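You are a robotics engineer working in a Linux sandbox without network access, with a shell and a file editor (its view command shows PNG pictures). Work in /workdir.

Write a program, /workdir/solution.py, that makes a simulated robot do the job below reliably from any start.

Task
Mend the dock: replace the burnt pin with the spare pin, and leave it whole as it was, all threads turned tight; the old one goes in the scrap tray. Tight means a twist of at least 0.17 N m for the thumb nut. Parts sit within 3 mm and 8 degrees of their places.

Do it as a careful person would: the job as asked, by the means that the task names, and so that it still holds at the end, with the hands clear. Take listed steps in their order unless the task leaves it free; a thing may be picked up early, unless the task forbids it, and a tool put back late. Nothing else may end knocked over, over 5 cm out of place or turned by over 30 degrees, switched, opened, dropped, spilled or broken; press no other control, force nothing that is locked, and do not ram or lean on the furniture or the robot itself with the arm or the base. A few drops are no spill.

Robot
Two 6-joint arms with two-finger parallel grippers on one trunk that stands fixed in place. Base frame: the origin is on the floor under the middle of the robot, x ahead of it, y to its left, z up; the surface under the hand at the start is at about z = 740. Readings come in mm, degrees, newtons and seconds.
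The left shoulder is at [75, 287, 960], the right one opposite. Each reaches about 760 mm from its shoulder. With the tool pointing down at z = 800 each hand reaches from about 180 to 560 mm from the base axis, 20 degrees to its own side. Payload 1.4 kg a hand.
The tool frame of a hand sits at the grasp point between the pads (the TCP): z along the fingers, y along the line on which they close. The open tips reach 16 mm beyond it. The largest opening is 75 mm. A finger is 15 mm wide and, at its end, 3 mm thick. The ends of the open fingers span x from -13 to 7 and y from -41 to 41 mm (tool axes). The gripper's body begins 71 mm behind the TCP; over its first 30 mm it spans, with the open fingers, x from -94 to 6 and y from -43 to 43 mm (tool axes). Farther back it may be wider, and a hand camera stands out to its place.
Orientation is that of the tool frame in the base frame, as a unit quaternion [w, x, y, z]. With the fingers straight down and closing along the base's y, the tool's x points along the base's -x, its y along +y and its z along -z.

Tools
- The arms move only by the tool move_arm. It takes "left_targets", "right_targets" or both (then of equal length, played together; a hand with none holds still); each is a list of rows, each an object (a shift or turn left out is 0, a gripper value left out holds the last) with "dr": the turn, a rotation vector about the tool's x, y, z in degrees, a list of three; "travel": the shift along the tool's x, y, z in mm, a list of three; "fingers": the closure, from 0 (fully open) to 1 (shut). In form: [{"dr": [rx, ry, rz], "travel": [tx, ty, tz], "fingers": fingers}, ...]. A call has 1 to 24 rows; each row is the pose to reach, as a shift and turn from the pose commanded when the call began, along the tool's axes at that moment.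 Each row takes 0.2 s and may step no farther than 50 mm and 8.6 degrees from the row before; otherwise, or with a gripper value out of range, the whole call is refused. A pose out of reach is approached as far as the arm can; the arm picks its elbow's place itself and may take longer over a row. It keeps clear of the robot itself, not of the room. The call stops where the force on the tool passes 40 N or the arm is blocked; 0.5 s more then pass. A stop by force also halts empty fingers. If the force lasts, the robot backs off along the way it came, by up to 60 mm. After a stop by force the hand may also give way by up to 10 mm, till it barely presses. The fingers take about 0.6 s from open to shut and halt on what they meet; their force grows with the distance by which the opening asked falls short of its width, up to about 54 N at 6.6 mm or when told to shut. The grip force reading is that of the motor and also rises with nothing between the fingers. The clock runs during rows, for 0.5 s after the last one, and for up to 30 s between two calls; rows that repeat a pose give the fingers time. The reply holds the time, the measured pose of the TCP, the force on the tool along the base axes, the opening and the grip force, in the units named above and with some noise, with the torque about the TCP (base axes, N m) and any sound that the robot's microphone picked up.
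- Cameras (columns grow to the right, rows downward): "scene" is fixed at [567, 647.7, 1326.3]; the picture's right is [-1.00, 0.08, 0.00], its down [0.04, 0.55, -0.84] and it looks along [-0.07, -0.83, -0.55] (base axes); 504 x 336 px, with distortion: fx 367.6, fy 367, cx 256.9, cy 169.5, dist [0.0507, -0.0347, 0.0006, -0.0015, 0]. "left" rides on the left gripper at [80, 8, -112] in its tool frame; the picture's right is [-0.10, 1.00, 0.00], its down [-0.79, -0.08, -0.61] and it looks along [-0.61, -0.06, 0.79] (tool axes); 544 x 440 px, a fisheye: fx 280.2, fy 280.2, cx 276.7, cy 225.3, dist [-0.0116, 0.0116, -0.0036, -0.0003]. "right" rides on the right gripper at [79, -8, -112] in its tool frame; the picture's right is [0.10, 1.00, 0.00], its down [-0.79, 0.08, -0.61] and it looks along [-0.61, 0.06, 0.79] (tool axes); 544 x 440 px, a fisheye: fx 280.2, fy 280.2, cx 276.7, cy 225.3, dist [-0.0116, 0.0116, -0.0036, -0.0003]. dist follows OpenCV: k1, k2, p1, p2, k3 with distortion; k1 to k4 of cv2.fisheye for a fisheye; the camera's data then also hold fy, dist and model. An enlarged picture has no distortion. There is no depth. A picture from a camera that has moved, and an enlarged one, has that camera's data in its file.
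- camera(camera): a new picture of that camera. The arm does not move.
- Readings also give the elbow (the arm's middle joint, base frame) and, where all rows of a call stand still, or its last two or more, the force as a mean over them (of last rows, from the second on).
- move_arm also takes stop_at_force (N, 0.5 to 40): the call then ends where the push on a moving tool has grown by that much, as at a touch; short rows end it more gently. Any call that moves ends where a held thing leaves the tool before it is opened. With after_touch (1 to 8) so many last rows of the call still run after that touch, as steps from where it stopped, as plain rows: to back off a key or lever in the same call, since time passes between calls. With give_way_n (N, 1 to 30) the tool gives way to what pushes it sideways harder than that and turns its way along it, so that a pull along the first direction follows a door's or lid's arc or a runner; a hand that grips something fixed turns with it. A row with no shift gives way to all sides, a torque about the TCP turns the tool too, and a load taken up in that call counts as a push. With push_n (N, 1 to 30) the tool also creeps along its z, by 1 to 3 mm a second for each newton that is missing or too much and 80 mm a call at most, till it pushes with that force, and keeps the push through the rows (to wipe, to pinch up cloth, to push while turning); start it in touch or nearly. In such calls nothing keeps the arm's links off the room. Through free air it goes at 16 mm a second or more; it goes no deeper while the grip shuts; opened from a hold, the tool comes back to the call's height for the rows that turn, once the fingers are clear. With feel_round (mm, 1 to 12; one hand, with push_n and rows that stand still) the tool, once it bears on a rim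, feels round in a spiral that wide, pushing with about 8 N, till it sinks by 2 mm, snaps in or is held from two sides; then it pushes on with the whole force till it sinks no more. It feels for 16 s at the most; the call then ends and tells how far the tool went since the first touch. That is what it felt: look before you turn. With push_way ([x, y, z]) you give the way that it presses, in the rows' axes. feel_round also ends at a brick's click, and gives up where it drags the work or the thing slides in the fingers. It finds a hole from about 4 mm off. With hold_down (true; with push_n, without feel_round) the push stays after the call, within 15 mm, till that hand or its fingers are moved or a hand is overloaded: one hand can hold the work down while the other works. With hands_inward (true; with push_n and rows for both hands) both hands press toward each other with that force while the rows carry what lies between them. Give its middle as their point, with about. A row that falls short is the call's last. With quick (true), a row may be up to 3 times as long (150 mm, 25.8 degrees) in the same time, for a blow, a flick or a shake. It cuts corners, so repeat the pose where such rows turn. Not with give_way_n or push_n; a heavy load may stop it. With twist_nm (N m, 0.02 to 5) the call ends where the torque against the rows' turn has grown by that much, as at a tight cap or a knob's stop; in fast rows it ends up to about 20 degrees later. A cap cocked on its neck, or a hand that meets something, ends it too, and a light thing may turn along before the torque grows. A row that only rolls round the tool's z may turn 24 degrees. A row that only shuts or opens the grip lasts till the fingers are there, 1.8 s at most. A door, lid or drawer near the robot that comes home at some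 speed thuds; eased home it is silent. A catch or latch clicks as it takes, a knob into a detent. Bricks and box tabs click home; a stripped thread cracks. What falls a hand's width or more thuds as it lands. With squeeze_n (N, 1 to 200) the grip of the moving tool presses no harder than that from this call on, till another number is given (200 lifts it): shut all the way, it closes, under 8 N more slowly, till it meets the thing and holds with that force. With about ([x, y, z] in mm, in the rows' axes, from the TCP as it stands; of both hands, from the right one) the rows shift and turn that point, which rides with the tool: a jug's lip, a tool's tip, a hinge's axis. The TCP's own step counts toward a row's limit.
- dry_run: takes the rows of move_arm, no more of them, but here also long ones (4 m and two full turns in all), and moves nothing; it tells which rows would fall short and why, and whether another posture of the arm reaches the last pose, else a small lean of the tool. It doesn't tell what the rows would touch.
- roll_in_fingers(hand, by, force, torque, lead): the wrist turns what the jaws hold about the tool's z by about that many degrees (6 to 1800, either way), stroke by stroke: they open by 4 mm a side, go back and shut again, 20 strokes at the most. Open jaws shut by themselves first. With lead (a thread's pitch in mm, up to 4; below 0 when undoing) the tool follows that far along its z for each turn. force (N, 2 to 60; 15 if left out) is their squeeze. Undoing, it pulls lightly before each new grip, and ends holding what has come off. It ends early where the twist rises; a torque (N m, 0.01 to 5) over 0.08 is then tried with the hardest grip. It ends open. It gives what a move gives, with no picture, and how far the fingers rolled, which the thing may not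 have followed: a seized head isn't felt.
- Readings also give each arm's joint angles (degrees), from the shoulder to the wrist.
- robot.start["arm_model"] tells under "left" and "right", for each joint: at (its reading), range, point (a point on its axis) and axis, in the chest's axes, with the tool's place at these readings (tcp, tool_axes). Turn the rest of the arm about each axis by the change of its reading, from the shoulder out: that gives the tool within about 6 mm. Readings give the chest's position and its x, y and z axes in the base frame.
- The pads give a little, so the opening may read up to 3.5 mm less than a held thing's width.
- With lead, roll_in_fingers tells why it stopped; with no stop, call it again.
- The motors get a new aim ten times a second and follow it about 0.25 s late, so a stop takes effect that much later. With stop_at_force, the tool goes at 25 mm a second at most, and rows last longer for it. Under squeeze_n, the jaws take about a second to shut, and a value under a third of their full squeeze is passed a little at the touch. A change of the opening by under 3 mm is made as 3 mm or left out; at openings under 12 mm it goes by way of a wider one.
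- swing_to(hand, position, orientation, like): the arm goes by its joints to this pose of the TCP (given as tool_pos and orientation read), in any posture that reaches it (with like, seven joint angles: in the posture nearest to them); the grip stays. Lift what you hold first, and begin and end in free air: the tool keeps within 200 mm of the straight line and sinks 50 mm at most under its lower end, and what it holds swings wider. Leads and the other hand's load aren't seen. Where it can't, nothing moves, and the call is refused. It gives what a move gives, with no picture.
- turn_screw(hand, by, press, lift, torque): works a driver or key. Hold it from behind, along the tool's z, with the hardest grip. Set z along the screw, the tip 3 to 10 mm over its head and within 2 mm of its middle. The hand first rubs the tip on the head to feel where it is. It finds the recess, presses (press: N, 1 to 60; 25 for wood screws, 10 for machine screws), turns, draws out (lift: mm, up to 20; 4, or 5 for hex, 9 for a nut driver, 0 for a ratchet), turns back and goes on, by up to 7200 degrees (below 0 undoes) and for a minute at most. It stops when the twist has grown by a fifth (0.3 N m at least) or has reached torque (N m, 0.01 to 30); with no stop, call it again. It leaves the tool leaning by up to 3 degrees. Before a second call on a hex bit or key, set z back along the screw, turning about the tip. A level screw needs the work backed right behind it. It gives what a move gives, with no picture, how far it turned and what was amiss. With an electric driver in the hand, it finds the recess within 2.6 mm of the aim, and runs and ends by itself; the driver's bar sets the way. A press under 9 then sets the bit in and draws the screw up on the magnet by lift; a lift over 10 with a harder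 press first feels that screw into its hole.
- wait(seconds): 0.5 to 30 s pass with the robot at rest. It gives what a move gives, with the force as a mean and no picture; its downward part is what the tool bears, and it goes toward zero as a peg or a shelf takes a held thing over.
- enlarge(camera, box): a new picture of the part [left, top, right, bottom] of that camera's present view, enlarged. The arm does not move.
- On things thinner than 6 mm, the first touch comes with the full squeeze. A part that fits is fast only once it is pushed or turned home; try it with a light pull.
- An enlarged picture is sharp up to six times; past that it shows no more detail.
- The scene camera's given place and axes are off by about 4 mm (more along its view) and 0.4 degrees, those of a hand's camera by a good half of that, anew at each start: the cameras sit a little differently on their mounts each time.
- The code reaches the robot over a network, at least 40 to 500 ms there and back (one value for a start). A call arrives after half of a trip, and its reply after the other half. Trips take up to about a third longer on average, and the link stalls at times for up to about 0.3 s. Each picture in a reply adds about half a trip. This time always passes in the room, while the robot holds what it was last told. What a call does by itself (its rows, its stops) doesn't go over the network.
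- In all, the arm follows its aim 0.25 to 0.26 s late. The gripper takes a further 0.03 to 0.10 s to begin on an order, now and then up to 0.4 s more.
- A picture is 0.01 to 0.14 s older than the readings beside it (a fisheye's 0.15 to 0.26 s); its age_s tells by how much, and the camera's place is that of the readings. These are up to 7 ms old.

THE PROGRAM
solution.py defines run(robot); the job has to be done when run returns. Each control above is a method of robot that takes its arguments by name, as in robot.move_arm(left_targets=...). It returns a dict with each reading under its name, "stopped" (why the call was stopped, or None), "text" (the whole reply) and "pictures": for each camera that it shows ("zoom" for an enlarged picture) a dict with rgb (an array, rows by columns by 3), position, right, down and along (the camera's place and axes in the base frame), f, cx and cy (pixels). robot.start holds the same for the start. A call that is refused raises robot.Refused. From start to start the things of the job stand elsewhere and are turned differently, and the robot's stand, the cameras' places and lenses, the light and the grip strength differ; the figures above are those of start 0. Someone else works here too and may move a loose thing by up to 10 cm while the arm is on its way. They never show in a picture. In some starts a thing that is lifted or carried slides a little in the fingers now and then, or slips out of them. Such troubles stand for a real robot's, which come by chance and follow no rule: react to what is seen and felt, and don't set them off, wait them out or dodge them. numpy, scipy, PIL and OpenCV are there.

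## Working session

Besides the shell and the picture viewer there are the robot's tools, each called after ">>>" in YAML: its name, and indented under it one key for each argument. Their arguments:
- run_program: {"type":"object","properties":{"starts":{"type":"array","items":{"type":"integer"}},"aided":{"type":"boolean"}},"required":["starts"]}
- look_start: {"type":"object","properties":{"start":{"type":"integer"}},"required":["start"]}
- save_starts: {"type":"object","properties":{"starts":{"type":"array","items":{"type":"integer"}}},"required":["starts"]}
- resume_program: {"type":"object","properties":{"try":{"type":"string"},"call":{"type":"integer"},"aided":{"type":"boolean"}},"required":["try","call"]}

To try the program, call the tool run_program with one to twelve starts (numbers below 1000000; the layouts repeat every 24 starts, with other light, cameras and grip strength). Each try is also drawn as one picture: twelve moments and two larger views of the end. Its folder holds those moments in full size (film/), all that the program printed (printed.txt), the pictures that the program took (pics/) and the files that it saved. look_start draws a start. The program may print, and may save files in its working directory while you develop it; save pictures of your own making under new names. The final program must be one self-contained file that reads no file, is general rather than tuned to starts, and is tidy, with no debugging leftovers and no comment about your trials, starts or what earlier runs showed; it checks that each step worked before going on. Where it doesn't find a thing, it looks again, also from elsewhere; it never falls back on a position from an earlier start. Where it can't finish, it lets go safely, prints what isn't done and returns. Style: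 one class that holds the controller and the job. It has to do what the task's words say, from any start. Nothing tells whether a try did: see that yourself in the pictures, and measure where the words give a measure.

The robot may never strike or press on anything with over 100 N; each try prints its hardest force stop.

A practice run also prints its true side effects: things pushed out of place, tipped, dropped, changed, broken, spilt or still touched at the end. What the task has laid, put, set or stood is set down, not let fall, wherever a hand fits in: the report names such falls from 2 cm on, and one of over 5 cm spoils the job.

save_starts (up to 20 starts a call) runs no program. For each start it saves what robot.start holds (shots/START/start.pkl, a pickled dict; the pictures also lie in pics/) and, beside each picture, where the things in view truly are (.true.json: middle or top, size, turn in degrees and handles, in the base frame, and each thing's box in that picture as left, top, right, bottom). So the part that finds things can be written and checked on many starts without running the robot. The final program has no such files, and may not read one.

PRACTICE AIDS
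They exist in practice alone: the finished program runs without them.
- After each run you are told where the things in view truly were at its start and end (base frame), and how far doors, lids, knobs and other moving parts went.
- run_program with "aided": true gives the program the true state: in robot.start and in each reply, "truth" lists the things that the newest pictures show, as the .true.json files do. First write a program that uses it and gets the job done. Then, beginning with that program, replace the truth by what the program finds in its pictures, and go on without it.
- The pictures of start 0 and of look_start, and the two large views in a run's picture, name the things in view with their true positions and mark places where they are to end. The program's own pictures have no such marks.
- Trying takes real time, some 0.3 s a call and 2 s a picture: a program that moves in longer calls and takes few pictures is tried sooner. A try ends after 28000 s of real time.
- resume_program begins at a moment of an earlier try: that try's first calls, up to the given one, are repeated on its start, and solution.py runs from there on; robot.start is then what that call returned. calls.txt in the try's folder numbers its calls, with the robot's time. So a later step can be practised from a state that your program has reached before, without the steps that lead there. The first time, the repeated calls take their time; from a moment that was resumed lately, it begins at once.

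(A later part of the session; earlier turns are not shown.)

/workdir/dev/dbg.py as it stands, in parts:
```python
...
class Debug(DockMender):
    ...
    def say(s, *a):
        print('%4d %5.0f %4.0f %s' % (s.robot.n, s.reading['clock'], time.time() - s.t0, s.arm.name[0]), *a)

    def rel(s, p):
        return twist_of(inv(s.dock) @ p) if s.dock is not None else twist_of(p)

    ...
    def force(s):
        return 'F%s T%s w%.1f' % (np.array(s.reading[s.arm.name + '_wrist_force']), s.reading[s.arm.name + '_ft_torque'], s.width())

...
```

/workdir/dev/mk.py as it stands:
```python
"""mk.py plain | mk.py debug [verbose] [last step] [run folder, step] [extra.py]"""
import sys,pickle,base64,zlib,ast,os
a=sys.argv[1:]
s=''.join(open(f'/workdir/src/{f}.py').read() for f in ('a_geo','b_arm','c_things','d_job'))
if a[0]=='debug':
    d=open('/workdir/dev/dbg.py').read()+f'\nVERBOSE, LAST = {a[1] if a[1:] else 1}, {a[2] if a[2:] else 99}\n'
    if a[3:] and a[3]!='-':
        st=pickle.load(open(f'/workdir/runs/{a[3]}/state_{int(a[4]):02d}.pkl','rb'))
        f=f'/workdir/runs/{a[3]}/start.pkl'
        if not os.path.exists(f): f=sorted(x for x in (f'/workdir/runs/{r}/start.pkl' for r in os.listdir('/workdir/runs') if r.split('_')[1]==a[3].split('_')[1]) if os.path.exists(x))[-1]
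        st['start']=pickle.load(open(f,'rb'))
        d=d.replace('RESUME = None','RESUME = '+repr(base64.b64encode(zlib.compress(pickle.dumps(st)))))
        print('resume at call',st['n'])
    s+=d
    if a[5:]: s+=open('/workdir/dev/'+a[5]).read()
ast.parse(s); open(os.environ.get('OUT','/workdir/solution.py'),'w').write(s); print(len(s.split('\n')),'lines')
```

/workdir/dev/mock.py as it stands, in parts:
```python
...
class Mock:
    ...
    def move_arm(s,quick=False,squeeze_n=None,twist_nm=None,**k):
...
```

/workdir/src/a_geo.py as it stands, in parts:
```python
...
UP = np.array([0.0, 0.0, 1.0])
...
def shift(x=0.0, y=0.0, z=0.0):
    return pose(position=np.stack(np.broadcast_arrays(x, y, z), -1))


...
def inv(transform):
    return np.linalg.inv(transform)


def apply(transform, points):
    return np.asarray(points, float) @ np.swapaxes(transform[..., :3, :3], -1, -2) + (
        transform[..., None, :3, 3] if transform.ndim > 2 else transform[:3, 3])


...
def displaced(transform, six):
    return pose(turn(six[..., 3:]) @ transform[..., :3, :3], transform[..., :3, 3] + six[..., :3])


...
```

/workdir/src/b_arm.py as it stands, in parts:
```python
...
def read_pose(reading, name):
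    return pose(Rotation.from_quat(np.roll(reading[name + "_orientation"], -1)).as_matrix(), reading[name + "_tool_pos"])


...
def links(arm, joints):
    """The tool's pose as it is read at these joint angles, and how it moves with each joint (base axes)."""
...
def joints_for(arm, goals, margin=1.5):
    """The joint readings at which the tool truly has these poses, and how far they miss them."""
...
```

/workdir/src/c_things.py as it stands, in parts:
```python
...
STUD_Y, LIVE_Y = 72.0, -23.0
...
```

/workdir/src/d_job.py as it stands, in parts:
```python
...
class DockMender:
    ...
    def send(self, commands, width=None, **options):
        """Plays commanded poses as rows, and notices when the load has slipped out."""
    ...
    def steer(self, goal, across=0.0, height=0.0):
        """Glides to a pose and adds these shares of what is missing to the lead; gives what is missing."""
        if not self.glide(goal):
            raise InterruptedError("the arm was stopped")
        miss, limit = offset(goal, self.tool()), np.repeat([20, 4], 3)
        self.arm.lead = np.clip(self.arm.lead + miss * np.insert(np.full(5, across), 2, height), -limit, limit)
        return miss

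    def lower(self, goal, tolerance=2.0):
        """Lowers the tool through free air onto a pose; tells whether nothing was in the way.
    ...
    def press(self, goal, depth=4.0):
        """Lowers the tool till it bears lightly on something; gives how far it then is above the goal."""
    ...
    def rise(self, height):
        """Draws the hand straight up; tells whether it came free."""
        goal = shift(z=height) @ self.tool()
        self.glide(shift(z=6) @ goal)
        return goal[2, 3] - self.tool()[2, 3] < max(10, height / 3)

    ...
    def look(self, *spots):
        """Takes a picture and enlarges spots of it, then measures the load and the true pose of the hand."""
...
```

```bash
cd /workdir/dev; cat > x3.py <<'E'

def _insert(s, thing, goal):
    entry = s.dock[2, 3] + thing.seat[2, 3] + thing.entry - goal[2, 3]
    mouths = [(0, 0, 0)] if thing.round else [(0, -STUD_Y, 0), (0, STUD_Y, 0)]
    spots = [(apply(goal, mouth) + UP * (entry + 12), 32) for mouth in mouths]
    rng = np.random.default_rng(int(entry))
    plan = [(3.5, 5), (5, 7), (3.5, 5), (5, 7), (2.5, 4), (2.5, 4), 'feel', 'feel'] if thing is not s.nuts[1] else []
    for k, how in enumerate(plan):
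        s.lower(shift(z=entry + 4) @ goal @ inv(s.hold), np.inf)
        s.look(*spots)
        a = rng.uniform(0, 6.28)
        tool = shift(1.7 * np.cos(a), 1.7 * np.sin(a)) @ goal @ inv(s.hold)
        s.steer(shift(z=entry + 1.5) @ tool, 0.7)
        above = s.press(tool)
        s.say('TRIAL', thing.name, how, 'at', s.rel(s.tool() @ s.hold))
        for rep in range(3):
            if above < 2.5: break
            if how == 'feel':
                way = s.arm.command[:3, :3].T @ -UP
                s.send(s.arm.command[None] if False else s.arm.command[None], None) if False else None
                s.reading = s.robot.move_arm(**{s.arm.name + '_targets': [{}] * 2}, push_n=7, feel_round=4, push_way=way.tolist())
                s.arm.command = read_pose(s.reading, s.arm.name)
                s.say('   FEEL', ' '.join(l for l in s.reading['text'].split('\n') if not l.startswith(('left_', 'right_', 'chest', 'clock')))[:600])
            else:
                amp, depth = how
                t = np.arange(1, 25.0)
                r, th = amp * np.sin(t * np.pi / 3) / .866, t * np.pi / 24 + rep
                six = np.zeros((24, 6)); six[:, 0] = r * np.cos(th); six[:, 1] = r * np.sin(th)
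                if not thing.round: six[:, 5] = amp / 4 * np.sin(t * np.pi / 4)
                centre = displaced(links(s.arm, joints_for(s.arm, shift(z=above - depth) @ tool, 0.5)[0])[0], s.arm.lead)
                s.send(displaced(centre, six), quick=True)
            now = s.tool()[2, 3] - tool[2, 3]
            s.say('   after', rep, '%.1f -> %.1f' % (above, now), s.rel(s.tool() @ s.hold), s.force())
            above = s.press(tool) if how != 'feel' else now
        s.say('RESULT', thing.name, how, 'ok' if above < 2.5 else 'FAILED', rep)
        s.rise(entry + 22 - above)
    return _old(s, thing, goal)
_old = Debug.insert
Debug.insert = _insert
E
sed -i '/if False else None/d' x3.py; python3 mk.py debug 1 9 016_start29 6 x3.py
```

```text
resume at call 218
1741 lines
```

>>> resume_program:
  try: "016_start29"
  call: 218

```text
start 29: the program ran to its end; ended at 1578 s after 749 calls; force stops 0; side effects: none; picture: runs/017_start29/film.png
truly, at the start (base frame, mm): spare pin middle [392.0, -189.0, 762.0], turned -45.0 degrees; insulating bridge middle [500.0, -150.0, 799.0], turned -90.0 degrees; dock ring middle [500.0, -150.0, 814.0], turned -90.0 degrees; thumb nut middle [500.0, -78.0, 823.0], turned -90.0 degrees; thumb nut middle [500.0, -222.0, 823.0], turned -90.0 degrees; dock scrap top [560.0, 150.0, 744.0], turned -90.0 degrees; spares board middle [540.0, -350.0, 750.0], turned -90.0 degrees; scrap tray middle [560.0, 150.0, 757.0], turned -90.0 degrees
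truly, at the end (base frame, mm): spare pin middle [500.0, -150.0, 784.0], turned 3.0 degrees; insulating bridge middle [500.0, -150.0, 799.0], turned -90.0 degrees; dock ring middle [500.0, -150.0, 814.0], turned -90.0 degrees; thumb nut middle [393.0, -44.0, 752.0], turned 13.0 degrees; thumb nut middle [500.0, -222.0, 823.0], turned -16.0 degrees; burnt pin middle [567.0, 149.0, 766.0], turned -31.0 degrees; dock scrap top [563.0, 149.0, 744.0], turned -90.0 degrees; spares board middle [540.0, -350.0, 750.0], turned -90.0 degrees; scrap tray middle [563.0, 149.0, 757.0], turned -90.0 degrees
 20. ] F[ 0.2 -0.9 -0.4] T[-0.01, 0.02, 0.01] w23.2
 900  1438 1631 r   load ['0.89/136'] [ 0.1  0.1 -0.  -0.3  0.4  0.1] at [  0.4 -70.2  88.7   0.3  -0.1  15.1]
 905  1446 1648 r   lower ok 5 z [ 7.1 -0.9 -2.4  0.3 -0.7] miss [ 0.9 -0.3 -0.7 -0.1  0.  -0.1] lead [ 4.6  4.7 18.1] F[ 0.4 -1.   0.1] T[0.02, 0.03, -0.04] w23.2
 908  1448 1656 r   load ['0.89/134'] [-0.  -0.   0.1  0.   0.  -0. ] at [ -0.8 -71.   87.    0.1  -0.1  15.2]
 912  1454 1670 r   press -> -0.5 z [-0.3 -2.  -3.5] miss [-0.3  0.  -3.5 -0.   0.   0.3] F[-0.2 -0.7  5. ] T[0.26, 0.22, -0.01] w23.2
 912  1454 1670 r   insert True [  0.3 -72.   75.5   0.   -0.   14.7]
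 917  1459 1682 r   measure thumb nut 0.82/145 [  0.2 -72.1  76.3   0.1   0.2  15.4] by [-0.1 -0.1  0.8]
 917  1459 1683 r strokes right 11 [-97.7 122.3]
 917  1459 1683 r travel p[  1.7 -74.6 139.7] h-238 l11 q [  12   41   71   71   80 -111]
 925  1472 1705 r   lower ok 4 z [ 0.2 -0.2  0.5  1.8] miss [ 1.3 -0.1  1.8 -0.  -0.3 -0. ] lead [ 5.6  3.8 18.4] F[ 0.1 -0.6  0.6] T[0.02, 0.0, 0.0] w38.3
   !! stopped in row 16 (right hand): the torque grew by the amount asked; the commanded pose is now the measured one | right joints allow a turn about the tool's z of: [110.0, -130.0] stopped in row 16 (right hand): the torque grew by the amount asked; the commanded pose is now the measured one
 944  1536 1837 r   wring from p[ -1.8 -73.   88. ] h-0 l12 F[ 0.6  0.4 -1.9] T[-0.08, -0.13, -0.07] w23.2
 951  1547 1877 r   wring False p[ -1.9 -70.   88.9] h-27 l12 F[ 0.9 -1.4 -6.5] T[0.22, 0.11, 0.15] w23.2
   !! stopped in row 10 (right hand): the torque grew by the amount asked; the commanded pose is now the measured one | right joints allow a turn about the tool's z of: [170.0, -70.0] stopped in row 10 (right hand): the torque grew by the amount asked; the commanded pose is now the measured one
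 953  1553 1890 r   wring from p[ -0.3 -74.9 108.9] h54 l12 F[0.8 0.8 1.7] T[0.01, 0.06, -0.03] w23.2
 960  1564 1921 r   wring True p[ -0.8 -74.4 108.5] h29 l13 F[ 1.1 -2.   2.4] T[0.12, 0.16, 0.35] w23.2
   !! None | right hand out of reach, approached as far as the arm can: row 1 (row 1: the arm can't take that pose from this posture; short by 0.0 mm and 4.0 degrees) right joints allow a turn about the tool's z of: [140.0, -100.0]
 965  1570 1934 r   measure thumb nut 0.86/117 [  0.1 -72.2  70.5   0.2   0.   16.2] by [-0.1 -0.1 -0.3]
 966  1574 1937 r travel p[-220.4 -260.3  250. ] h-25 l10 q [-27  -7 107  68  91  -2]
 967  1578 1943 r END
```

```bash
cd /workdir; grep -E "TRIAL|RESULT|after|FEEL|press|!!|=====|insert|Begin" runs/017_start29/printed.txt | cut -c1-330
```

```text
 219   408    1 l ===== 6 fit the spare pin 
 251   455   62 r   press -> -0.8 z [ 3.7 -0.6 -1.7 -3.2] miss [-1.3 -1.1 -3.2 -0.3  0.8 -0. ] F[1.  0.  0.6] T[-0.02, 0.01, 0.02] w12.2
 251   455   62 r TRIAL spare pin (3.5, 5) at [ 0.3  0.6 21.2 -0.  -0.9 45. ]
 251   455   62 r RESULT spare pin (3.5, 5) ok 0
 265   472   86 r   press -> -1.1 z [-2.1 -1.4 -1.4 -2.9 -2.9] miss [-1.2 -1.1 -2.9 -0.3  0.3 -0.1] F[ 0.9 -0.7  1.6] T[0.01, -0.02, -0.03] w12.2
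 265   472   86 r TRIAL spare pin (5, 7) at [-0.1  2.1 21.   0.2 -0.4 45.1]
 265   472   86 r RESULT spare pin (5, 7) ok 0
 276   485  106 r   press -> 13.0 z [-1.9 -5.5] miss [ 0.9  0.3 -5.5 -0.1 -0.2  0.1] F[-0.5  0.9  2.4] T[0.0, 0.01, 0.04] w12.2
 276   485  106 r TRIAL spare pin (3.5, 5) at [ 0.4  0.7 35.   0.1  0.1 44.9]
 277   490  112 r    after 0 13.0 -> 6.8 [-0.4  1.5 28.8  0.3  0.4 45. ] F[1.4 0.1 0.8] T[0.01, 0.01, 0.0] w12.2
 280   494  117 r   press -> -0.0 z [-1.6 -3.4 -4. ] miss [ 1.1 -0.8 -4.  -0.1 -0.3  0.1] F[ 0.2 -0.4  0.4] T[-0.02, 0.01, 0.0] w12.2
 280   494  117 r RESULT spare pin (3.5, 5) ok 1
 296   514  144 r   press -> 13.8 z [-1.6 -5.8] miss [-0.9  0.6 -5.8 -0.2  0.2  0.1] F[-0.3  1.4  0.8] T[0.0, 0.04, -0.02] w12.2
 296   514  144 r TRIAL spare pin (5, 7) at [ 0.1  0.9 35.8  0.  -0.3 44.9]
 297   519  151 r    after 0 13.8 -> 0.9 [-0.5  2.2 22.9  0.1 -0.1 45. ] F[ 1.5  0.4 -1.3] T[0.0, 0.01, -0.01] w12.2
 298   520  153 r   press -> -0.5 z [-3.5] miss [-0.7  0.2 -3.5 -0.2  0.1 -0. ] F[ 1.2 -0.2  4.7] T[-0.01, 0.04, 0.01] w12.2
 298   520  153 r RESULT spare pin (5, 7) ok 1
 311   536  177 r   press -> -1.0 z [ 1.9 -0.5 -1.2 -3. ] miss [-0.9 -1.5 -3.  -0.6  0.9 -0.3] F[0.1 1.7 0.3] T[0.01, 0.05, 0.0] w12.2
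 311   536  177 r TRIAL spare pin (2.5, 4) at [ 0.3  0.7 21.   0.2 -1.1 45.3]
 311   536  177 r RESULT spare pin (2.5, 4) ok 0
 327   556  204 r   press -> 14.7 z [-4.1 -8.9] miss [-0.9  0.1 -8.9 -0.1 -0.   0.1] F[0.4 0.9 5.5] T[-0.01, 0.02, 0.01] w12.2
 327   556  204 r TRIAL spare pin (2.5, 4) at [ 2.6  0.1 36.7  0.1 -0.1 44.9]
 328   561  210 r    after 0 14.7 -> 15.4 [ 3.   0.6 37.4  0.  -0.2 44.8] F[ 0.9 -0.3  2.2] T[-0.02, -0.01, -0.01] w12.2
 330   563  212 r   press -> 14.7 z [-4.5 -9.3] miss [-1.  -0.6 -9.3 -0.2  0.2  0. ] F[ 0.7 -0.8  5.5] T[-0.04, 0.01, 0.0] w12.2
 331   569  218 r    after 1 14.7 -> 15.5 [ 4.7  0.8 37.5 -0.1 -0.7 44.8] F[1.7 1.1 3.7] T[0.01, 0.03, 0.01] w12.2
 333   571  220 r   press -> 14.5 z [-4.6 -9. ] miss [-2.4 -0.9 -9.  -0.3  0.6  0.3] F[ 0.6 -0.1  4.3] T[-0.01, 0.06, -0.01] w12.2
 334   576  226 r    after 2 14.5 -> 14.9 [ 4.7  1.4 37.   0.  -0.6 45. ] F[1.7 1.3 2.5] T[0.0, 0.03, 0.0] w12.2
 336   578  228 r   press -> 14.6 z [-4.9 -9.7] miss [-2.9 -0.4 -9.7 -0.3  0.5  0.1] F[ 1.  -0.5  6.3] T[0.01, 0.05, 0.03] w12.2
 336   578  228 r RESULT spare pin (2.5, 4) FAILED 2
 352   597  253 r   press -> 14.3 z [-1.  -5.3] miss [ 0.2 -2.4 -5.3 -0.4 -0.  -0. ] F[1.5 1.6 1.8] T[-0.01, 0.06, 0.01] w12.2
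 352   597  253 r TRIAL spare pin feel at [ 1.   1.4 36.3  0.4 -0.1 45. ]
 353   615  276 r    FEEL right joints allow a turn about the tool's z of: [180.0, -60.0] the right tool went since the first touch: [0.0, 0.5, 0.0]
 353   615  276 r    after 0 14.3 -> -2.0 [ 0.8 -0.2 20.   0.   0.3 44.4] F[-1.9 -1.3  6.8] T[0.01, 0.07, 0.0] w12.2
 353   615  276 r RESULT spare pin feel ok 1
 368   633  301 r   press -> 0.6 z [-0.  -4.1 -3.2 -4.4 -4.6] miss [ 0.5 -0.7 -4.6 -0.4  0.  -0. ] F[-0.3  0.1  0.4] T[-0.04, 0.03, 0.03] w12.2
 368   633  301 r TRIAL spare pin feel at [ 0.6 -0.4 22.6  0.4 -0.2 45. ]
 368   633  301 r RESULT spare pin feel ok 0
 387   656  331 r   press -> -1.1 z [-1.4 -0.8 -0.4 -1.3 -2.9] miss [-0.  -0.4 -2.9 -0.2  0.1 -0.1] F[-0.9  0.1  2.5] T[-0.02, 0.04, 0.03] w12.2
 387   656  331 r   insert True [ 0.1  0.5 20.9  0.1 -0.2 45.1]
 392   661  340 r ===== 7 fit the bridge 
 424   703  396 r   press -> 15.6 z [-3.5 -0.7 -3.2 -6.9] miss [ 0.7 -0.4 -6.9 -0.1 -0.1 -0. ] F[-0.7 -0.1  3.7] T[-0.25, 0.05, -0.02] w47.6
 424   703  396 r TRIAL bridge (3.5, 5) at [ 0.2 -0.9 69.6  0.1  0.1  0. ]
 425   708  403 r    after 0 15.6 -> 16.2 [ 0.4  0.5 70.2  0.3  0.3 -0.1] F[1.3 1.1 5.6] T[-0.21, 0.06, 0.03] w47.6
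 427   710  406 r   press -> 15.6 z [-4.6 -9.4] miss [ 0.4 -1.  -9.4 -0.3 -0.3  0.1] F[0.8 0.5 5.4] T[0.02, 0.0, 0.07] w47.6
 428   716  413 r    after 1 15.6 -> 16.6 [ 0.2 -1.  70.6  0.4 -0.  -0.3] F[3.3 2.9 3.3] T[-0.25, 0.04, -0.04] w47.6
 430   718  416 r   press -> 15.6 z [-4.5 -9. ] miss [ 1.  -0.8 -9.  -0.4 -0.1  0.3] F[-0.3 -0.1  4.8] T[0.02, 0.01, -0.01] w47.6
 431   723  424 r    after 2 15.6 -> 16.4 [ 0.8 -0.7 70.4  0.5  0.1  0.1] F[1.7 0.6 2.3] T[0.22, 0.05, 0.03] w47.6
 433   726  427 r   press -> 15.6 z [-4.6 -9.2] miss [ 0.2 -1.  -9.2 -0.4 -0.2 -0.2] F[-0.1  0.6  4.9] T[0.14, -0.01, 0.07] w47.6
 433   726  427 r RESULT bridge (3.5, 5) FAILED 2
 447   741  451 r   press -> 15.8 z [ 0.1 -0.9 -3.5 -8.1] miss [ 0.3 -0.5 -8.1  0.   0.8 -0. ] F[-1.2  1.1  5.3] T[-0.1, 0.07, 0.02] w47.6
 447   741  451 r TRIAL bridge (5, 7) at [ 1.2 -0.7 69.8 -0.  -0.8  0. ]
 448   746  458 r    after 0 15.8 -> 2.8 [ 0.6 -1.2 56.8 -0.4 -0.1  0.1] F[ 0.7 -0.1 -0.9] T[0.03, 0.0, -0.03] w47.6
 450   749  461 r   press -> 0.5 z [-3.6 -4.5] miss [ 0.2  0.3 -4.5  0.2  0.3 -0.1] F[-0.2  1.3  2.7] T[0.2, 0.04, 0.02] w47.6
 450   749  461 r RESULT bridge (5, 7) ok 1
 465   766  489 r   press -> 15.9 z [ 1.   0.5 -2.5 -7.1] miss [-0.4 -0.3 -7.1 -0.1  0.3  0.1] F[0.  1.2 3.3] T[-0.11, 0.06, -0.04] w47.6
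 465   766  489 r TRIAL bridge (3.5, 5) at [ 0.7 -1.3 69.9  0.1 -0.3 -0.1]
 466   772  496 r    after 0 15.9 -> 16.0 [ 0.5 -0.3 70.   0.1 -0.2 -0.1] F[-1.4  1.   1.8] T[-0.12, 0.02, 0.01] w47.6
 467   773  497 r   press -> 16.1 z [-5.1] miss [-0.7 -0.7 -5.1 -0.3  0.1  0.3] F[-0.2  0.3  2.2] T[-0.15, 0.03, 0.01] w47.6
 468   778  505 r    after 1 16.1 -> 15.9 [ 0.9 -1.1 69.9  0.5 -0.  -0.3] F[-2.8  0.1  3.1] T[-0.25, -0.02, -0.04] w47.6
 469   779  506 r   press -> 16.1 z [-5.2] miss [-0.8 -0.5 -5.2 -0.4 -0.   0.3] F[-0.3  0.8  1.5] T[-0.13, 0.0, 0.01] w47.6
 470   785  513 r    after 2 16.1 -> 16.1 [ 0.6 -0.9 70.1  0.7 -0.2 -0.4] F[0.8 0.9 1.8] T[-0.19, 0.04, -0.05] w47.6
 472   787  516 r   press -> 15.3 z [-4.8 -9.2] miss [-0.4 -0.4 -9.2 -0.7  0.2  0.4] F[0.3 1.1 3.9] T[-0.26, 0.01, -0.01] w47.6
 472   787  516 r RESULT bridge (3.5, 5) FAILED 2
 486   802  542 r   press -> 14.8 z [-0.1  0.4 -2.  -5.5] miss [ 0.4  0.1 -5.5  0.2  0.1 -0.1] F[-0.2  0.9  3.4] T[-0.29, 0.09, -0.02] w47.6
 486   802  543 r TRIAL bridge (5, 7) at [ 1.3  0.2 68.8 -0.2 -0.1  0.1]
 487   808  551 r    after 0 14.8 -> 3.9 [ 1.3  0.8 57.9 -0.1  0.2  0. ] F[2.3 0.2 0.7] T[0.09, 0.03, -0.01] w47.6
 489   810  554 r   press -> 0.9 z [-3.4 -4.9] miss [ 0.8 -0.9 -4.9 -0.1  0.3 -0.1] F[ 1.5 -0.1  2.9] T[0.28, 0.07, 0.07] w47.6
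 489   810  554 r RESULT bridge (5, 7) ok 1
 504   827  580 r   press -> 15.9 z [-2.1 -1.6 -1.  -5.5] miss [-0.  -0.  -5.5  0.1 -0.1  0. ] F[-0.6 -0.4  2.6] T[0.12, 0.03, 0.03] w47.6
 504   827  580 r TRIAL bridge (2.5, 4) at [ 1.6  0.4 69.9 -0.1  0.1 -0. ]
 505   832  587 r    after 0 15.9 -> 16.4 [ 1.4  0.9 70.3 -0.1  0.3 -0. ] F[ 0.  -0.2  2.8] T[0.28, 0.03, 0.08] w47.6
 507   834  589 r   press -> 15.9 z [-4.9 -9.6] miss [ 0.7 -0.6 -9.6  0.1 -0.1  0. ] F[-0.1 -0.3  5.1] T[-0.05, 0.03, 0.1] w47.6
 508   840  596 r    after 1 15.9 -> 15.9 [ 1.   0.6 69.9 -0.2  0.2 -0.3] F[-1.4  0.3  2.7] T[-0.03, 0.04, -0.04] w47.6
 509   841  597 r   press -> 16.4 z [-5.5] miss [ 0.8 -1.1 -5.5  0.1 -0.1  0.3] F[2.8 1.8 2.9] T[-0.22, 0.03, 0.0] w47.6
 510   846  604 r    after 2 16.4 -> 16.5 [ 1.1 -0.7 70.5 -0.1  0.3 -0.5] F[1.2 0.5 1.2] T[0.08, 0.0, 0.06] w47.6
 512   848  607 r   press -> 15.5 z [-4.5 -9. ] miss [ 1.  -0.4 -9.   0.2 -0.3  0.4] F[-1.7 -0.9  5.3] T[0.03, 0.01, 0.05] w47.6
 512   848  607 r RESULT bridge (2.5, 4) FAILED 2
 529   868  638 r   press -> 27.0 z [-4.4 -8.8] miss [ 0.4  0.2 -8.8  0.1  0.2 -0. ] F[ 0.5 -1.4  4.9] T[0.08, 0.05, 0.04] w47.6
 529   868  638 r TRIAL bridge (2.5, 4) at [-1.2  1.3 81.  -0.1 -0.2  0. ]
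 530   873  645 r    after 0 27.0 -> 17.6 [ 0.6  0.3 71.6 -0.3 -0.1 -0.3] F[-2.1 -0.4 -2.2] T[0.04, -0.03, 0.0] w47.6
 532   876  649 r   press -> 15.7 z [-3.5 -8.1] miss [-1.4 -0.1 -8.1  0.2  0.4  0.2] F[-0.6  0.   5.3] T[0.02, 0.02, 0.01] w47.6
 533   881  656 r    after 1 15.7 -> 15.9 [ 0.7  1.8 69.9 -0.2 -0.4 -0.3] F[-2.8 -0.7  0.4] T[0.11, -0.01, 0.04] w47.6
 534   882  657 r   press -> 16.1 z [-5.2] miss [-1.5 -0.2 -5.2  0.2  0.4  0.3] F[-1.1  0.1  2.4] T[0.13, 0.01, 0.05] w47.6
 535   888  664 r    after 2 16.1 -> 16.1 [ 0.8  1.8 70.1 -0.  -0.5 -0.3] F[-0.6 -0.5  0.5] T[0.09, 0.0, 0.07] w47.6
 537   890  666 r   press -> 15.8 z [-4.8 -9.7] miss [-1.3 -0.7 -9.7  0.   0.5  0.3] F[-0.5 -2.5  2.4] T[0.12, 0.02, 0.1] w47.6
 537   890  666 r RESULT bridge (2.5, 4) FAILED 2
 551   906  691 r   press -> 15.8 z [-2.5 -1.  -1.1 -5.5] miss [-0.6 -0.3 -5.5 -0.1 -0.1 -0.1] F[-0.3  1.8  3.6] T[-0.19, 0.02, -0.08] w47.6
 551   906  691 r TRIAL bridge feel at [ 1.7 -0.9 69.8  0.1  0.1  0.1]
   !! stopped in row 2 (right hand): it sank and bears again, or is held from two sides; the commanded pose is now the measured one | right joints allow a turn about the tool's z of: [190.0, -40.0] the right tool went since the first touch: [-0.7, 0.6, -15.1] stopped in row 2 (right hand): it sank and bears again, or is held fro
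 552   916  707 r    FEEL right joints allow a turn about the tool's z of: [190.0, -40.0] the right tool went since the first touch: [-0.7, 0.6, -15.1] stopped in row 2 (right hand): it sank and bears again, or is held from two sides; the commanded pose is now the measured one
 552   916  707 r    after 0 15.8 -> 1.5 [ 0.   1.4 55.5 -0.1  0.1  0.1] F[ 0.  -0.5 -0.8] T[-0.02, 0.03, 0.04] w47.6
 552   916  707 r RESULT bridge feel ok 1
 567   934  736 r   press -> 16.0 z [-3.3 -4.3 -3.  -3.6 -8.2] miss [ 0.1 -0.7 -8.2 -0.1  0.4 -0.2] F[-1.5  1.2  2.6] T[-0.22, 0.09, 0.0] w47.6
 567   934  736 r TRIAL bridge feel at [ 1.7  0.2 70.   0.1 -0.4  0.2]
   !! stopped in row 2 (right hand): it sank and bears again, or is held from two sides; the commanded pose is now the measured one | right joints allow a turn about the tool's z of: [190.0, -40.0] the right tool went since the first touch: [0.2, 1.2, -6.1] stopped in row 2 (right hand): it sank and bears again, or is held from 
 568   948  758 r    FEEL right joints allow a turn about the tool's z of: [190.0, -40.0] the right tool went since the first touch: [0.2, 1.2, -6.1] stopped in row 2 (right hand): it sank and bears again, or is held from two sides; the commanded pose is now the measured one
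 568   948  758 r    after 0 16.0 -> 11.1 [ 1.5  1.1 65.1 -0.7  0.4  0.2] F[2.3 1.9 0.4] T[-0.17, 0.05, 0.05] w47.6
   !! stopped in row 2 (right hand): it sank and bears again, or is held from two sides; the commanded pose is now the measured one | right joints allow a turn about the tool's z of: [190.0, -40.0] the right tool went since the first touch: [-0.7, -0.9, -5.6] stopped in row 2 (right hand): it sank and bears again, or is held fro
 569   952  764 r    FEEL right joints allow a turn about the tool's z of: [190.0, -40.0] the right tool went since the first touch: [-0.7, -0.9, -5.6] stopped in row 2 (right hand): it sank and bears again, or is held from two sides; the commanded pose is now the measured one
 569   952  764 r    after 1 11.1 -> 0.9 [ 1.2  0.3 54.9  0.9 -0.  -0. ] F[-0.2 -0.3 -1.1] T[-0.01, -0.01, 0.03] w47.6
 569   952  764 r RESULT bridge feel ok 2
 591   977  801 r   press -> 0.6 z [ 0.2 -1.2 -4.1 -3.7 -2.2 -4.4 -4.6] miss [-1.7  1.1 -4.6  0.   0.6 -0. ] F[0.3 0.  0. ] T[-0.04, 0.08, 0.0] w47.6
 591   977  801 r   insert True [ 1.9 -1.1 54.6 -0.1 -0.6  0. ]
 596   983  808 r ===== 8 fit the ring 
 623  1021  859 r   press -> 6.0 z [ 3.4  0.7 -4.2 -8.8] miss [-0.4  0.3 -8.8 -0.1  0.6  0.1] F[1.7 0.2 5.7] T[-0.16, 0.1, -0.04] w7.5
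 623  1021  859 r TRIAL ring (3.5, 5) at [-0.6  0.8 70.   0.1 -0.6 -0.1]
 624  1026  867 r    after 0 6.0 -> 1.0 [-0.4  0.9 64.8 -0.2 -0.3 -0.1] F[ 0.8 -0.2  1.1] T[0.17, 0.05, -0.02] w7.5
 626  1028  870 r   press -> 0.6 z [-4.5 -4.6] miss [-0.6 -0.3 -4.6  0.1  0.3  0.1] F[ 0.8 -1.1  2.7] T[0.05, 0.12, -0.03] w7.5
 626  1028  870 r RESULT ring (3.5, 5) ok 1
 639  1043  893 r   press -> 18.1 z [-4.6 -9.3] miss [ 0.3 -1.3 -9.3 -0.2  0.5 -0.1] F[ 1.3  1.  -0.5] T[-0.03, 0.02, 0.02] w7.5
 639  1043  893 r TRIAL ring (5, 7) at [-0.6 -0.3 82.2  0.2 -0.5  0.1]
 640  1049  899 r    after 0 18.1 -> 7.7 [-0.2 -1.5 72.   0.3  0.1 -0.2] F[ 0.1  1.5 -0.4] T[-0.05, -0.02, 0.01] w7.5
 642  1051  903 r   press -> 6.3 z [-3.8 -8.7] miss [ 0.2 -0.4 -8.7 -0.4  0.2  0.1] F[0.8 1.2 5.9] T[-0.16, 0.06, -0.03] w7.5
 643  1056  909 r    after 1 6.3 -> 6.8 [ 0.5  0.3 70.9  0.1 -0.3  0. ] F[2.7 0.7 3.7] T[-0.11, 0.08, -0.01] w7.5
 645  1059  912 r   press -> 6.3 z [-4.6 -9.5] miss [-0.8 -1.1 -9.5 -0.3  0.5  0.1] F[ 0.6 -0.4  4.8] T[-0.1, 0.07, -0.01] w7.5
 646  1064  918 r    after 2 6.3 -> 6.5 [-0.2 -1.4 70.6  0.3 -0.6 -0.3] F[-0.4  1.8  2.9] T[-0.09, 0.06, -0.05] w7.5
 647  1065  919 r   press -> 6.6 z [-5.1] miss [ 0.2 -0.6 -5.1 -0.3  0.6  0.3] F[0.7 0.3 0.8] T[-0.07, 0.02, -0.03] w7.5
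 647  1065  919 r RESULT ring (5, 7) FAILED 2
 658  1077  939 r   press -> 18.7 z [-5.4] miss [-2.6  0.4 -5.4  0.1  0.7  0.1] F[2.4 0.1 1.9] T[-0.14, 0.1, -0.03] w7.5
 658  1077  939 r TRIAL ring (3.5, 5) at [ 2.6  1.2 82.5 -0.2 -0.7 -0.1]
 659  1083  945 r    after 0 18.7 -> 18.5 [ 1.9  2.6 82.2 -0.1 -0.9 -0.4] F[0.1 0.4 2.9] T[-0.14, 0.04, 0.0] w7.5
 661  1085  947 r   press -> 17.8 z [-4.7 -9.3] miss [-1.3 -0.7 -9.3  0.1  0.8  0.4] F[-0.5 -0.1  4.7] T[-0.05, 0.08, 0.03] w7.5
 662  1090  952 r    after 1 17.8 -> 18.4 [ 2.7  2.3 82.2 -0.1 -0.8 -0.4] F[1.9 0.4 2.4] T[-0.1, 0.03, 0.02] w7.5
 663  1091  954 r   press -> 18.5 z [-5.1] miss [-2.1 -1.3 -5.1  0.1  0.8  0.4] F[ 1.  -0.2  2.9] T[-0.09, 0.04, -0.02] w7.5
 664  1097  960 r    after 2 18.5 -> 18.3 [ 2.3  2.5 82.1  0.  -1.  -0.6] F[1.1 1.1 2.7] T[-0.13, 0.03, -0.05] w7.5
 666  1099  962 r   press -> 18.0 z [-5.  -9.7] miss [-1.9 -0.4 -9.7 -0.2  1.1  0.5] F[1.  0.8 5.2] T[-0.18, 0.11, 0.0] w7.5
 666  1099  962 r RESULT ring (3.5, 5) FAILED 2
 678  1112  982 r   press -> 18.2 z [-2.9 -7.5] miss [-0.9 -0.6 -7.5 -0.1  0.2 -0.1] F[ 0.  -0.3  2.9] T[-0.13, 0.02, -0.01] w7.5
 678  1112  982 r TRIAL ring (5, 7) at [ 2.4  1.4 82.2  0.1 -0.2  0.1]
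 679  1118  989 r    after 0 18.2 -> 18.3 [ 3.5  1.1 82.5  0.3 -0.3 -0.2] F[-1.7  0.9  2.6] T[-0.1, 0.03, -0.03] w7.5
 680  1119  990 r   press -> 18.6 z [-5.3] miss [-1.9  0.3 -5.3 -0.3  0.4  0.4] F[ 1.3 -0.2  1.4] T[-0.07, 0.06, -0.02] w7.5
 681  1124  996 r    after 1 18.6 -> 19.0 [ 5.7 -1.  82.9  0.  -0.8 -0.5] F[2.2 1.8 4.3] T[-0.1, 0.1, -0.02] w7.5
 683  1126  999 r   press -> 18.5 z [-4.3 -9.5] miss [-3.   0.8 -9.5 -0.2  0.9  0.3] F[2.2 1.1 4.1] T[-0.17, 0.1, 0.01] w7.5
 684  1132 1007 r    after 2 18.5 -> 18.0 [ 4.3 -1.3 82.1  0.3 -0.9 -0.5] F[-3.4  0.6  1.4] T[-0.11, -0.03, -0.03] w7.5
 685  1132 1009 r   press -> 18.7 z [-5.7] miss [-2.2  1.  -5.7 -0.3  0.9  0.5] F[ 0.1 -0.4  0.9] T[-0.09, 0.0, 0.0] w7.5
 685  1132 1009 r RESULT ring (5, 7) FAILED 2
 697  1145 1030 r   press -> 18.3 z [-2.5 -6.5] miss [ 0.3  0.7 -6.5  0.1  0.1  0. ] F[ 1.2 -0.1  3.7] T[-0.1, 0.06, 0.0] w7.5
 697  1145 1030 r TRIAL ring (2.5, 4) at [ 1.5 -1.1 82.2 -0.1 -0.1 -0. ]
 698  1151 1036 r    after 0 18.3 -> 14.3 [ 0.4  1.2 78.3 -0.   0.1  0.4] F[ 3.1 -0.1 -0.5] T[-0.02, 0.03, 0.02] w7.5
 701  1154 1040 r   press -> 6.3 z [-0.7 -2.4 -7. ] miss [ 1.  -1.4 -7.  -0.1  0.3 -0.2] F[0.1 0.4 3.1] T[-0.16, 0.05, 0.0] w7.5
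 702  1160 1046 r    after 1 6.3 -> 6.8 [ 1.1  0.7 70.7 -0.  -0.3 -0. ] F[1.1 0.5 1.5] T[-0.08, 0.01, 0.0] w7.5
 704  1162 1048 r   press -> 6.2 z [-4.6 -9.4] miss [ 0.9 -1.4 -9.4  0.   0.3  0. ] F[-0.9 -0.4  3.2] T[-0.12, 0.06, -0.02] w7.5
 705  1167 1055 r    after 2 6.2 -> 6.2 [ 1.4 -0.9 70.  -0.2 -0.1 -0.2] F[-1.8  0.2  2.7] T[-0.11, 0.07, 0.0] w7.5
 707  1169 1058 r   press -> 6.0 z [-5.  -9.8] miss [ 0.9 -2.  -9.8  0.2  0.2 -0.1] F[ 1.  -0.5  7.1] T[-0.06, 0.13, -0.01] w7.5
 707  1169 1058 r RESULT ring (2.5, 4) FAILED 2
 724  1190 1142 r   press -> 17.9 z [-4.5 -9. ] miss [-0.2 -0.5 -9.  -0.1  0.3  0.2] F[0.4 1.3 5. ] T[-0.12, 0.07, 0.03] w7.5
 724  1190 1142 r TRIAL ring (2.5, 4) at [-1.1 -0.  82.   0.1 -0.3 -0.2]
 725  1195 1155 r    after 0 17.9 -> 11.6 [-0.3 -0.5 75.6  0.1 -0.3 -0.3] F[ 1.7  0.3 -0.9] T[-0.04, -0.01, 0.06] w7.5
 728  1199 1163 r   press -> 6.0 z [ 0.  -4.8 -9.4] miss [-0.7  0.1 -9.4 -0.1  0.8  0.3] F[1.  0.7 4.5] T[-0.13, 0.1, -0.04] w7.5
 729  1204 1176 r    after 1 6.0 -> 6.0 [-0.2 -1.  70.   0.1 -0.7 -0.3] F[-2.8 -0.5  0. ] T[-0.05, -0.02, -0.04] w7.5
 730  1205 1178 r   press -> 6.3 z [-5.3] miss [-1.  -0.  -5.3  0.   0.7  0.4] F[-1.2  0.6  0. ] T[-0.02, 0.05, -0.02] w7.5
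 731  1211 1187 r    after 2 6.3 -> 6.0 [ 0.1 -0.3 69.9 -0.  -0.7 -0.3] F[-1.6 -0.3  0.6] T[-0.04, -0.04, 0.01] w7.5
 732  1212 1188 r   press -> 6.2 z [-5.2] miss [-1.1 -0.1 -5.2  0.   0.7  0.3] F[-1.1 -0.2  0.8] T[-0.04, 0.06, -0.02] w7.5
 732  1212 1188 r RESULT ring (2.5, 4) FAILED 2
 746  1228 1220 r   press -> 5.6 z [-0.2 -0.1 -3.9 -8.8] miss [-1.2 -0.6 -8.8 -0.   0.2 -0.1] F[0.1 0.4 5.6] T[-0.16, 0.1, -0.03] w7.5
 746  1228 1220 r TRIAL ring feel at [ 0.1 -0.7 69.6  0.  -0.2  0.1]
   !! stopped in row 2 (right hand): it sank and bears again, or is held from two sides; the commanded pose is now the measured one | right joints allow a turn about the tool's z of: [120.0, -110.0] the right tool went since the first touch: [-0.1, 0.2, -5.6] stopped in row 2 (right hand): it sank and bears again, or is held fro
 747  1237 1237 r    FEEL right joints allow a turn about the tool's z of: [120.0, -110.0] the right tool went since the first touch: [-0.1, 0.2, -5.6] stopped in row 2 (right hand): it sank and bears again, or is held from two sides; the commanded pose is now the measured one
 747  1237 1237 r    after 0 5.6 -> 0.8 [-0.1  0.3 64.3 -0.5 -0.3  0.1] F[ 1.   0.6 -1. ] T[-0.03, -0.01, -0.02] w7.5
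 747  1237 1237 r RESULT ring feel ok 1
 761  1252 1270 r   press -> 5.9 z [ 2.2 -2.5 -7.2] miss [-1.  -0.9 -7.2 -0.2  0.4 -0.1] F[0.9 0.5 4.9] T[-0.14, 0.08, 0.0] w7.5
 761  1252 1270 r TRIAL ring feel at [-0.5  0.2 70.   0.2 -0.4  0.1]
 762  1270 1312 r    FEEL right joints allow a turn about the tool's z of: [120.0, -110.0] the right tool went since the first touch: [0.3, 0.2, 0.1]
 762  1270 1312 r    after 0 5.9 -> -0.4 [ 0.8 -0.4 63.6  0.5 -2.5 -0.1] F[-0.5  1.2  6.7] T[-0.22, 0.16, -0.03] w7.5
 762  1270 1312 r RESULT ring feel ok 1
 782  1293 1359 r   press -> 0.1 z [ 4.2  2.4 -1.5 -4.1] miss [ 0.  -0.2 -4.1 -0.1  0.3 -0. ] F[1.  0.7 4.1] T[-0.16, 0.14, -0.01] w7.5
 782  1293 1359 r   insert True [ 0.1  0.2 64.1  0.1 -0.3  0. ]
 787  1299 1370 r ===== 9 put on and tighten thumb nut 1 
 811  1335 1444 r   press -> -0.2 z [-2.1 -3.8] miss [-1.4 -0.3 -3.8 -0.3  1.   0.3] F[ 0.6 -0.2  0.4] T[0.04, 0.16, 0.01] w23.2
 811  1335 1444 r TRIAL thumb nut (3.5, 5) at [  0.3 -72.   75.8   0.1  -1.   14.7]
 811  1335 1444 r RESULT thumb nut (3.5, 5) ok 0
 822  1348 1474 r   press -> 0.3 z [-1.7 -4.3] miss [-1.1  1.4 -4.3 -0.   0.4  0.2] F[ 2.4 -0.7  2.5] T[0.16, 0.41, 0.01] w23.2
 822  1348 1474 r TRIAL thumb nut (5, 7) at [  0.4 -72.   76.3  -0.1  -0.4  14.8]
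 822  1348 1474 r RESULT thumb nut (5, 7) ok 0
 834  1362 1498 r   press -> 0.3 z [-4.4 -4.  -4.3] miss [-0.9  0.5 -4.3 -0.1  0.7  0.1] F[-0.6 -1.6  2. ] T[0.23, 0.15, -0.03] w23.2
 834  1362 1498 r TRIAL thumb nut (3.5, 5) at [  0.2 -71.2  76.3  -0.1  -0.8  14.9]
 834  1362 1498 r RESULT thumb nut (3.5, 5) ok 0
 845  1375 1516 r   press -> 0.4 z [-2.  -4.4] miss [-1.3  0.2 -4.4 -0.1  0.4  0.1] F[ 0.8 -0.2  3.8] T[0.21, 0.26, -0.06] w23.2
 845  1375 1516 r TRIAL thumb nut (5, 7) at [  0.4 -70.9  76.4   0.1  -0.5  14.9]
 845  1375 1516 r RESULT thumb nut (5, 7) ok 0
 856  1388 1535 r   press -> -0.1 z [-3.7 -3.9] miss [ 1.6 -0.4 -3.9  0.2 -0.3 -0.3] F[ 1.1 -0.9  3.9] T[0.33, 0.24, -0.07] w23.2
 856  1388 1535 r TRIAL thumb nut (2.5, 4) at [ -0.  -71.9  75.8  -0.1   0.3  15.3]
 856  1388 1535 r RESULT thumb nut (2.5, 4) ok 0
 869  1403 1555 r   press -> 0.0 z [-2.7 -2.6 -4. ] miss [-1.5 -0.7 -4.  -0.2  0.6  0.2] F[-0.8 -1.2  1.2] T[0.09, 0.03, -0.05] w23.2
 869  1403 1555 r TRIAL thumb nut (2.5, 4) at [  0.7 -72.4  76.    0.1  -0.6  14.8]
 869  1403 1555 r RESULT thumb nut (2.5, 4) ok 0
 880  1416 1581 r   press -> -0.1 z [-0.6 -3.9] miss [-1.2 -0.5 -3.9 -0.2  0.7  0.1] F[-0.4  0.2  2.9] T[0.19, 0.15, -0.01] w23.2
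 880  1416 1581 r TRIAL thumb nut feel at [  0.8 -72.9  75.9   0.1  -0.7  14.9]
 880  1416 1581 r RESULT thumb nut feel ok 0
 891  1429 1608 r   press -> -0.0 z [-0.2 -4. ] miss [-0.9  0.9 -4.   0.2  0.3  0.3] F[-0.3 -1.2  4. ] T[0.32, 0.29, -0.02] w23.2
 891  1429 1608 r TRIAL thumb nut feel at [  0.3 -71.6  76.   -0.3  -0.3  14.7]
 891  1429 1608 r RESULT thumb nut feel ok 0
 912  1454 1670 r   press -> -0.5 z [-0.3 -2.  -3.5] miss [-0.3  0.  -3.5 -0.   0.   0.3] F[-0.2 -0.7  5. ] T[0.26, 0.22, -0.01] w23.2
 912  1454 1670 r   insert True [  0.3 -72.   75.5   0.   -0.   14.7]
   !! stopped in row 16 (right hand): the torque grew by the amount asked; the commanded pose is now the measured one | right joints allow a turn about the tool's z of: [110.0, -130.0] stopped in row 16 (right hand): the torque grew by the amount asked; the commanded pose is now the measured one
   !! stopped in row 10 (right hand): the torque grew by the amount asked; the commanded pose is now the measured one | right joints allow a turn about the tool's z of: [170.0, -70.0] stopped in row 10 (right hand): the torque grew by the amount asked; the commanded pose is now the measured one
   !! None | right hand out of reach, approached as far as the arm can: row 1 (row 1: the arm can't take that pose from this posture; short by 0.0 mm and 4.0 degrees) right joints allow a turn about the tool's z of: [140.0, -100.0]
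```

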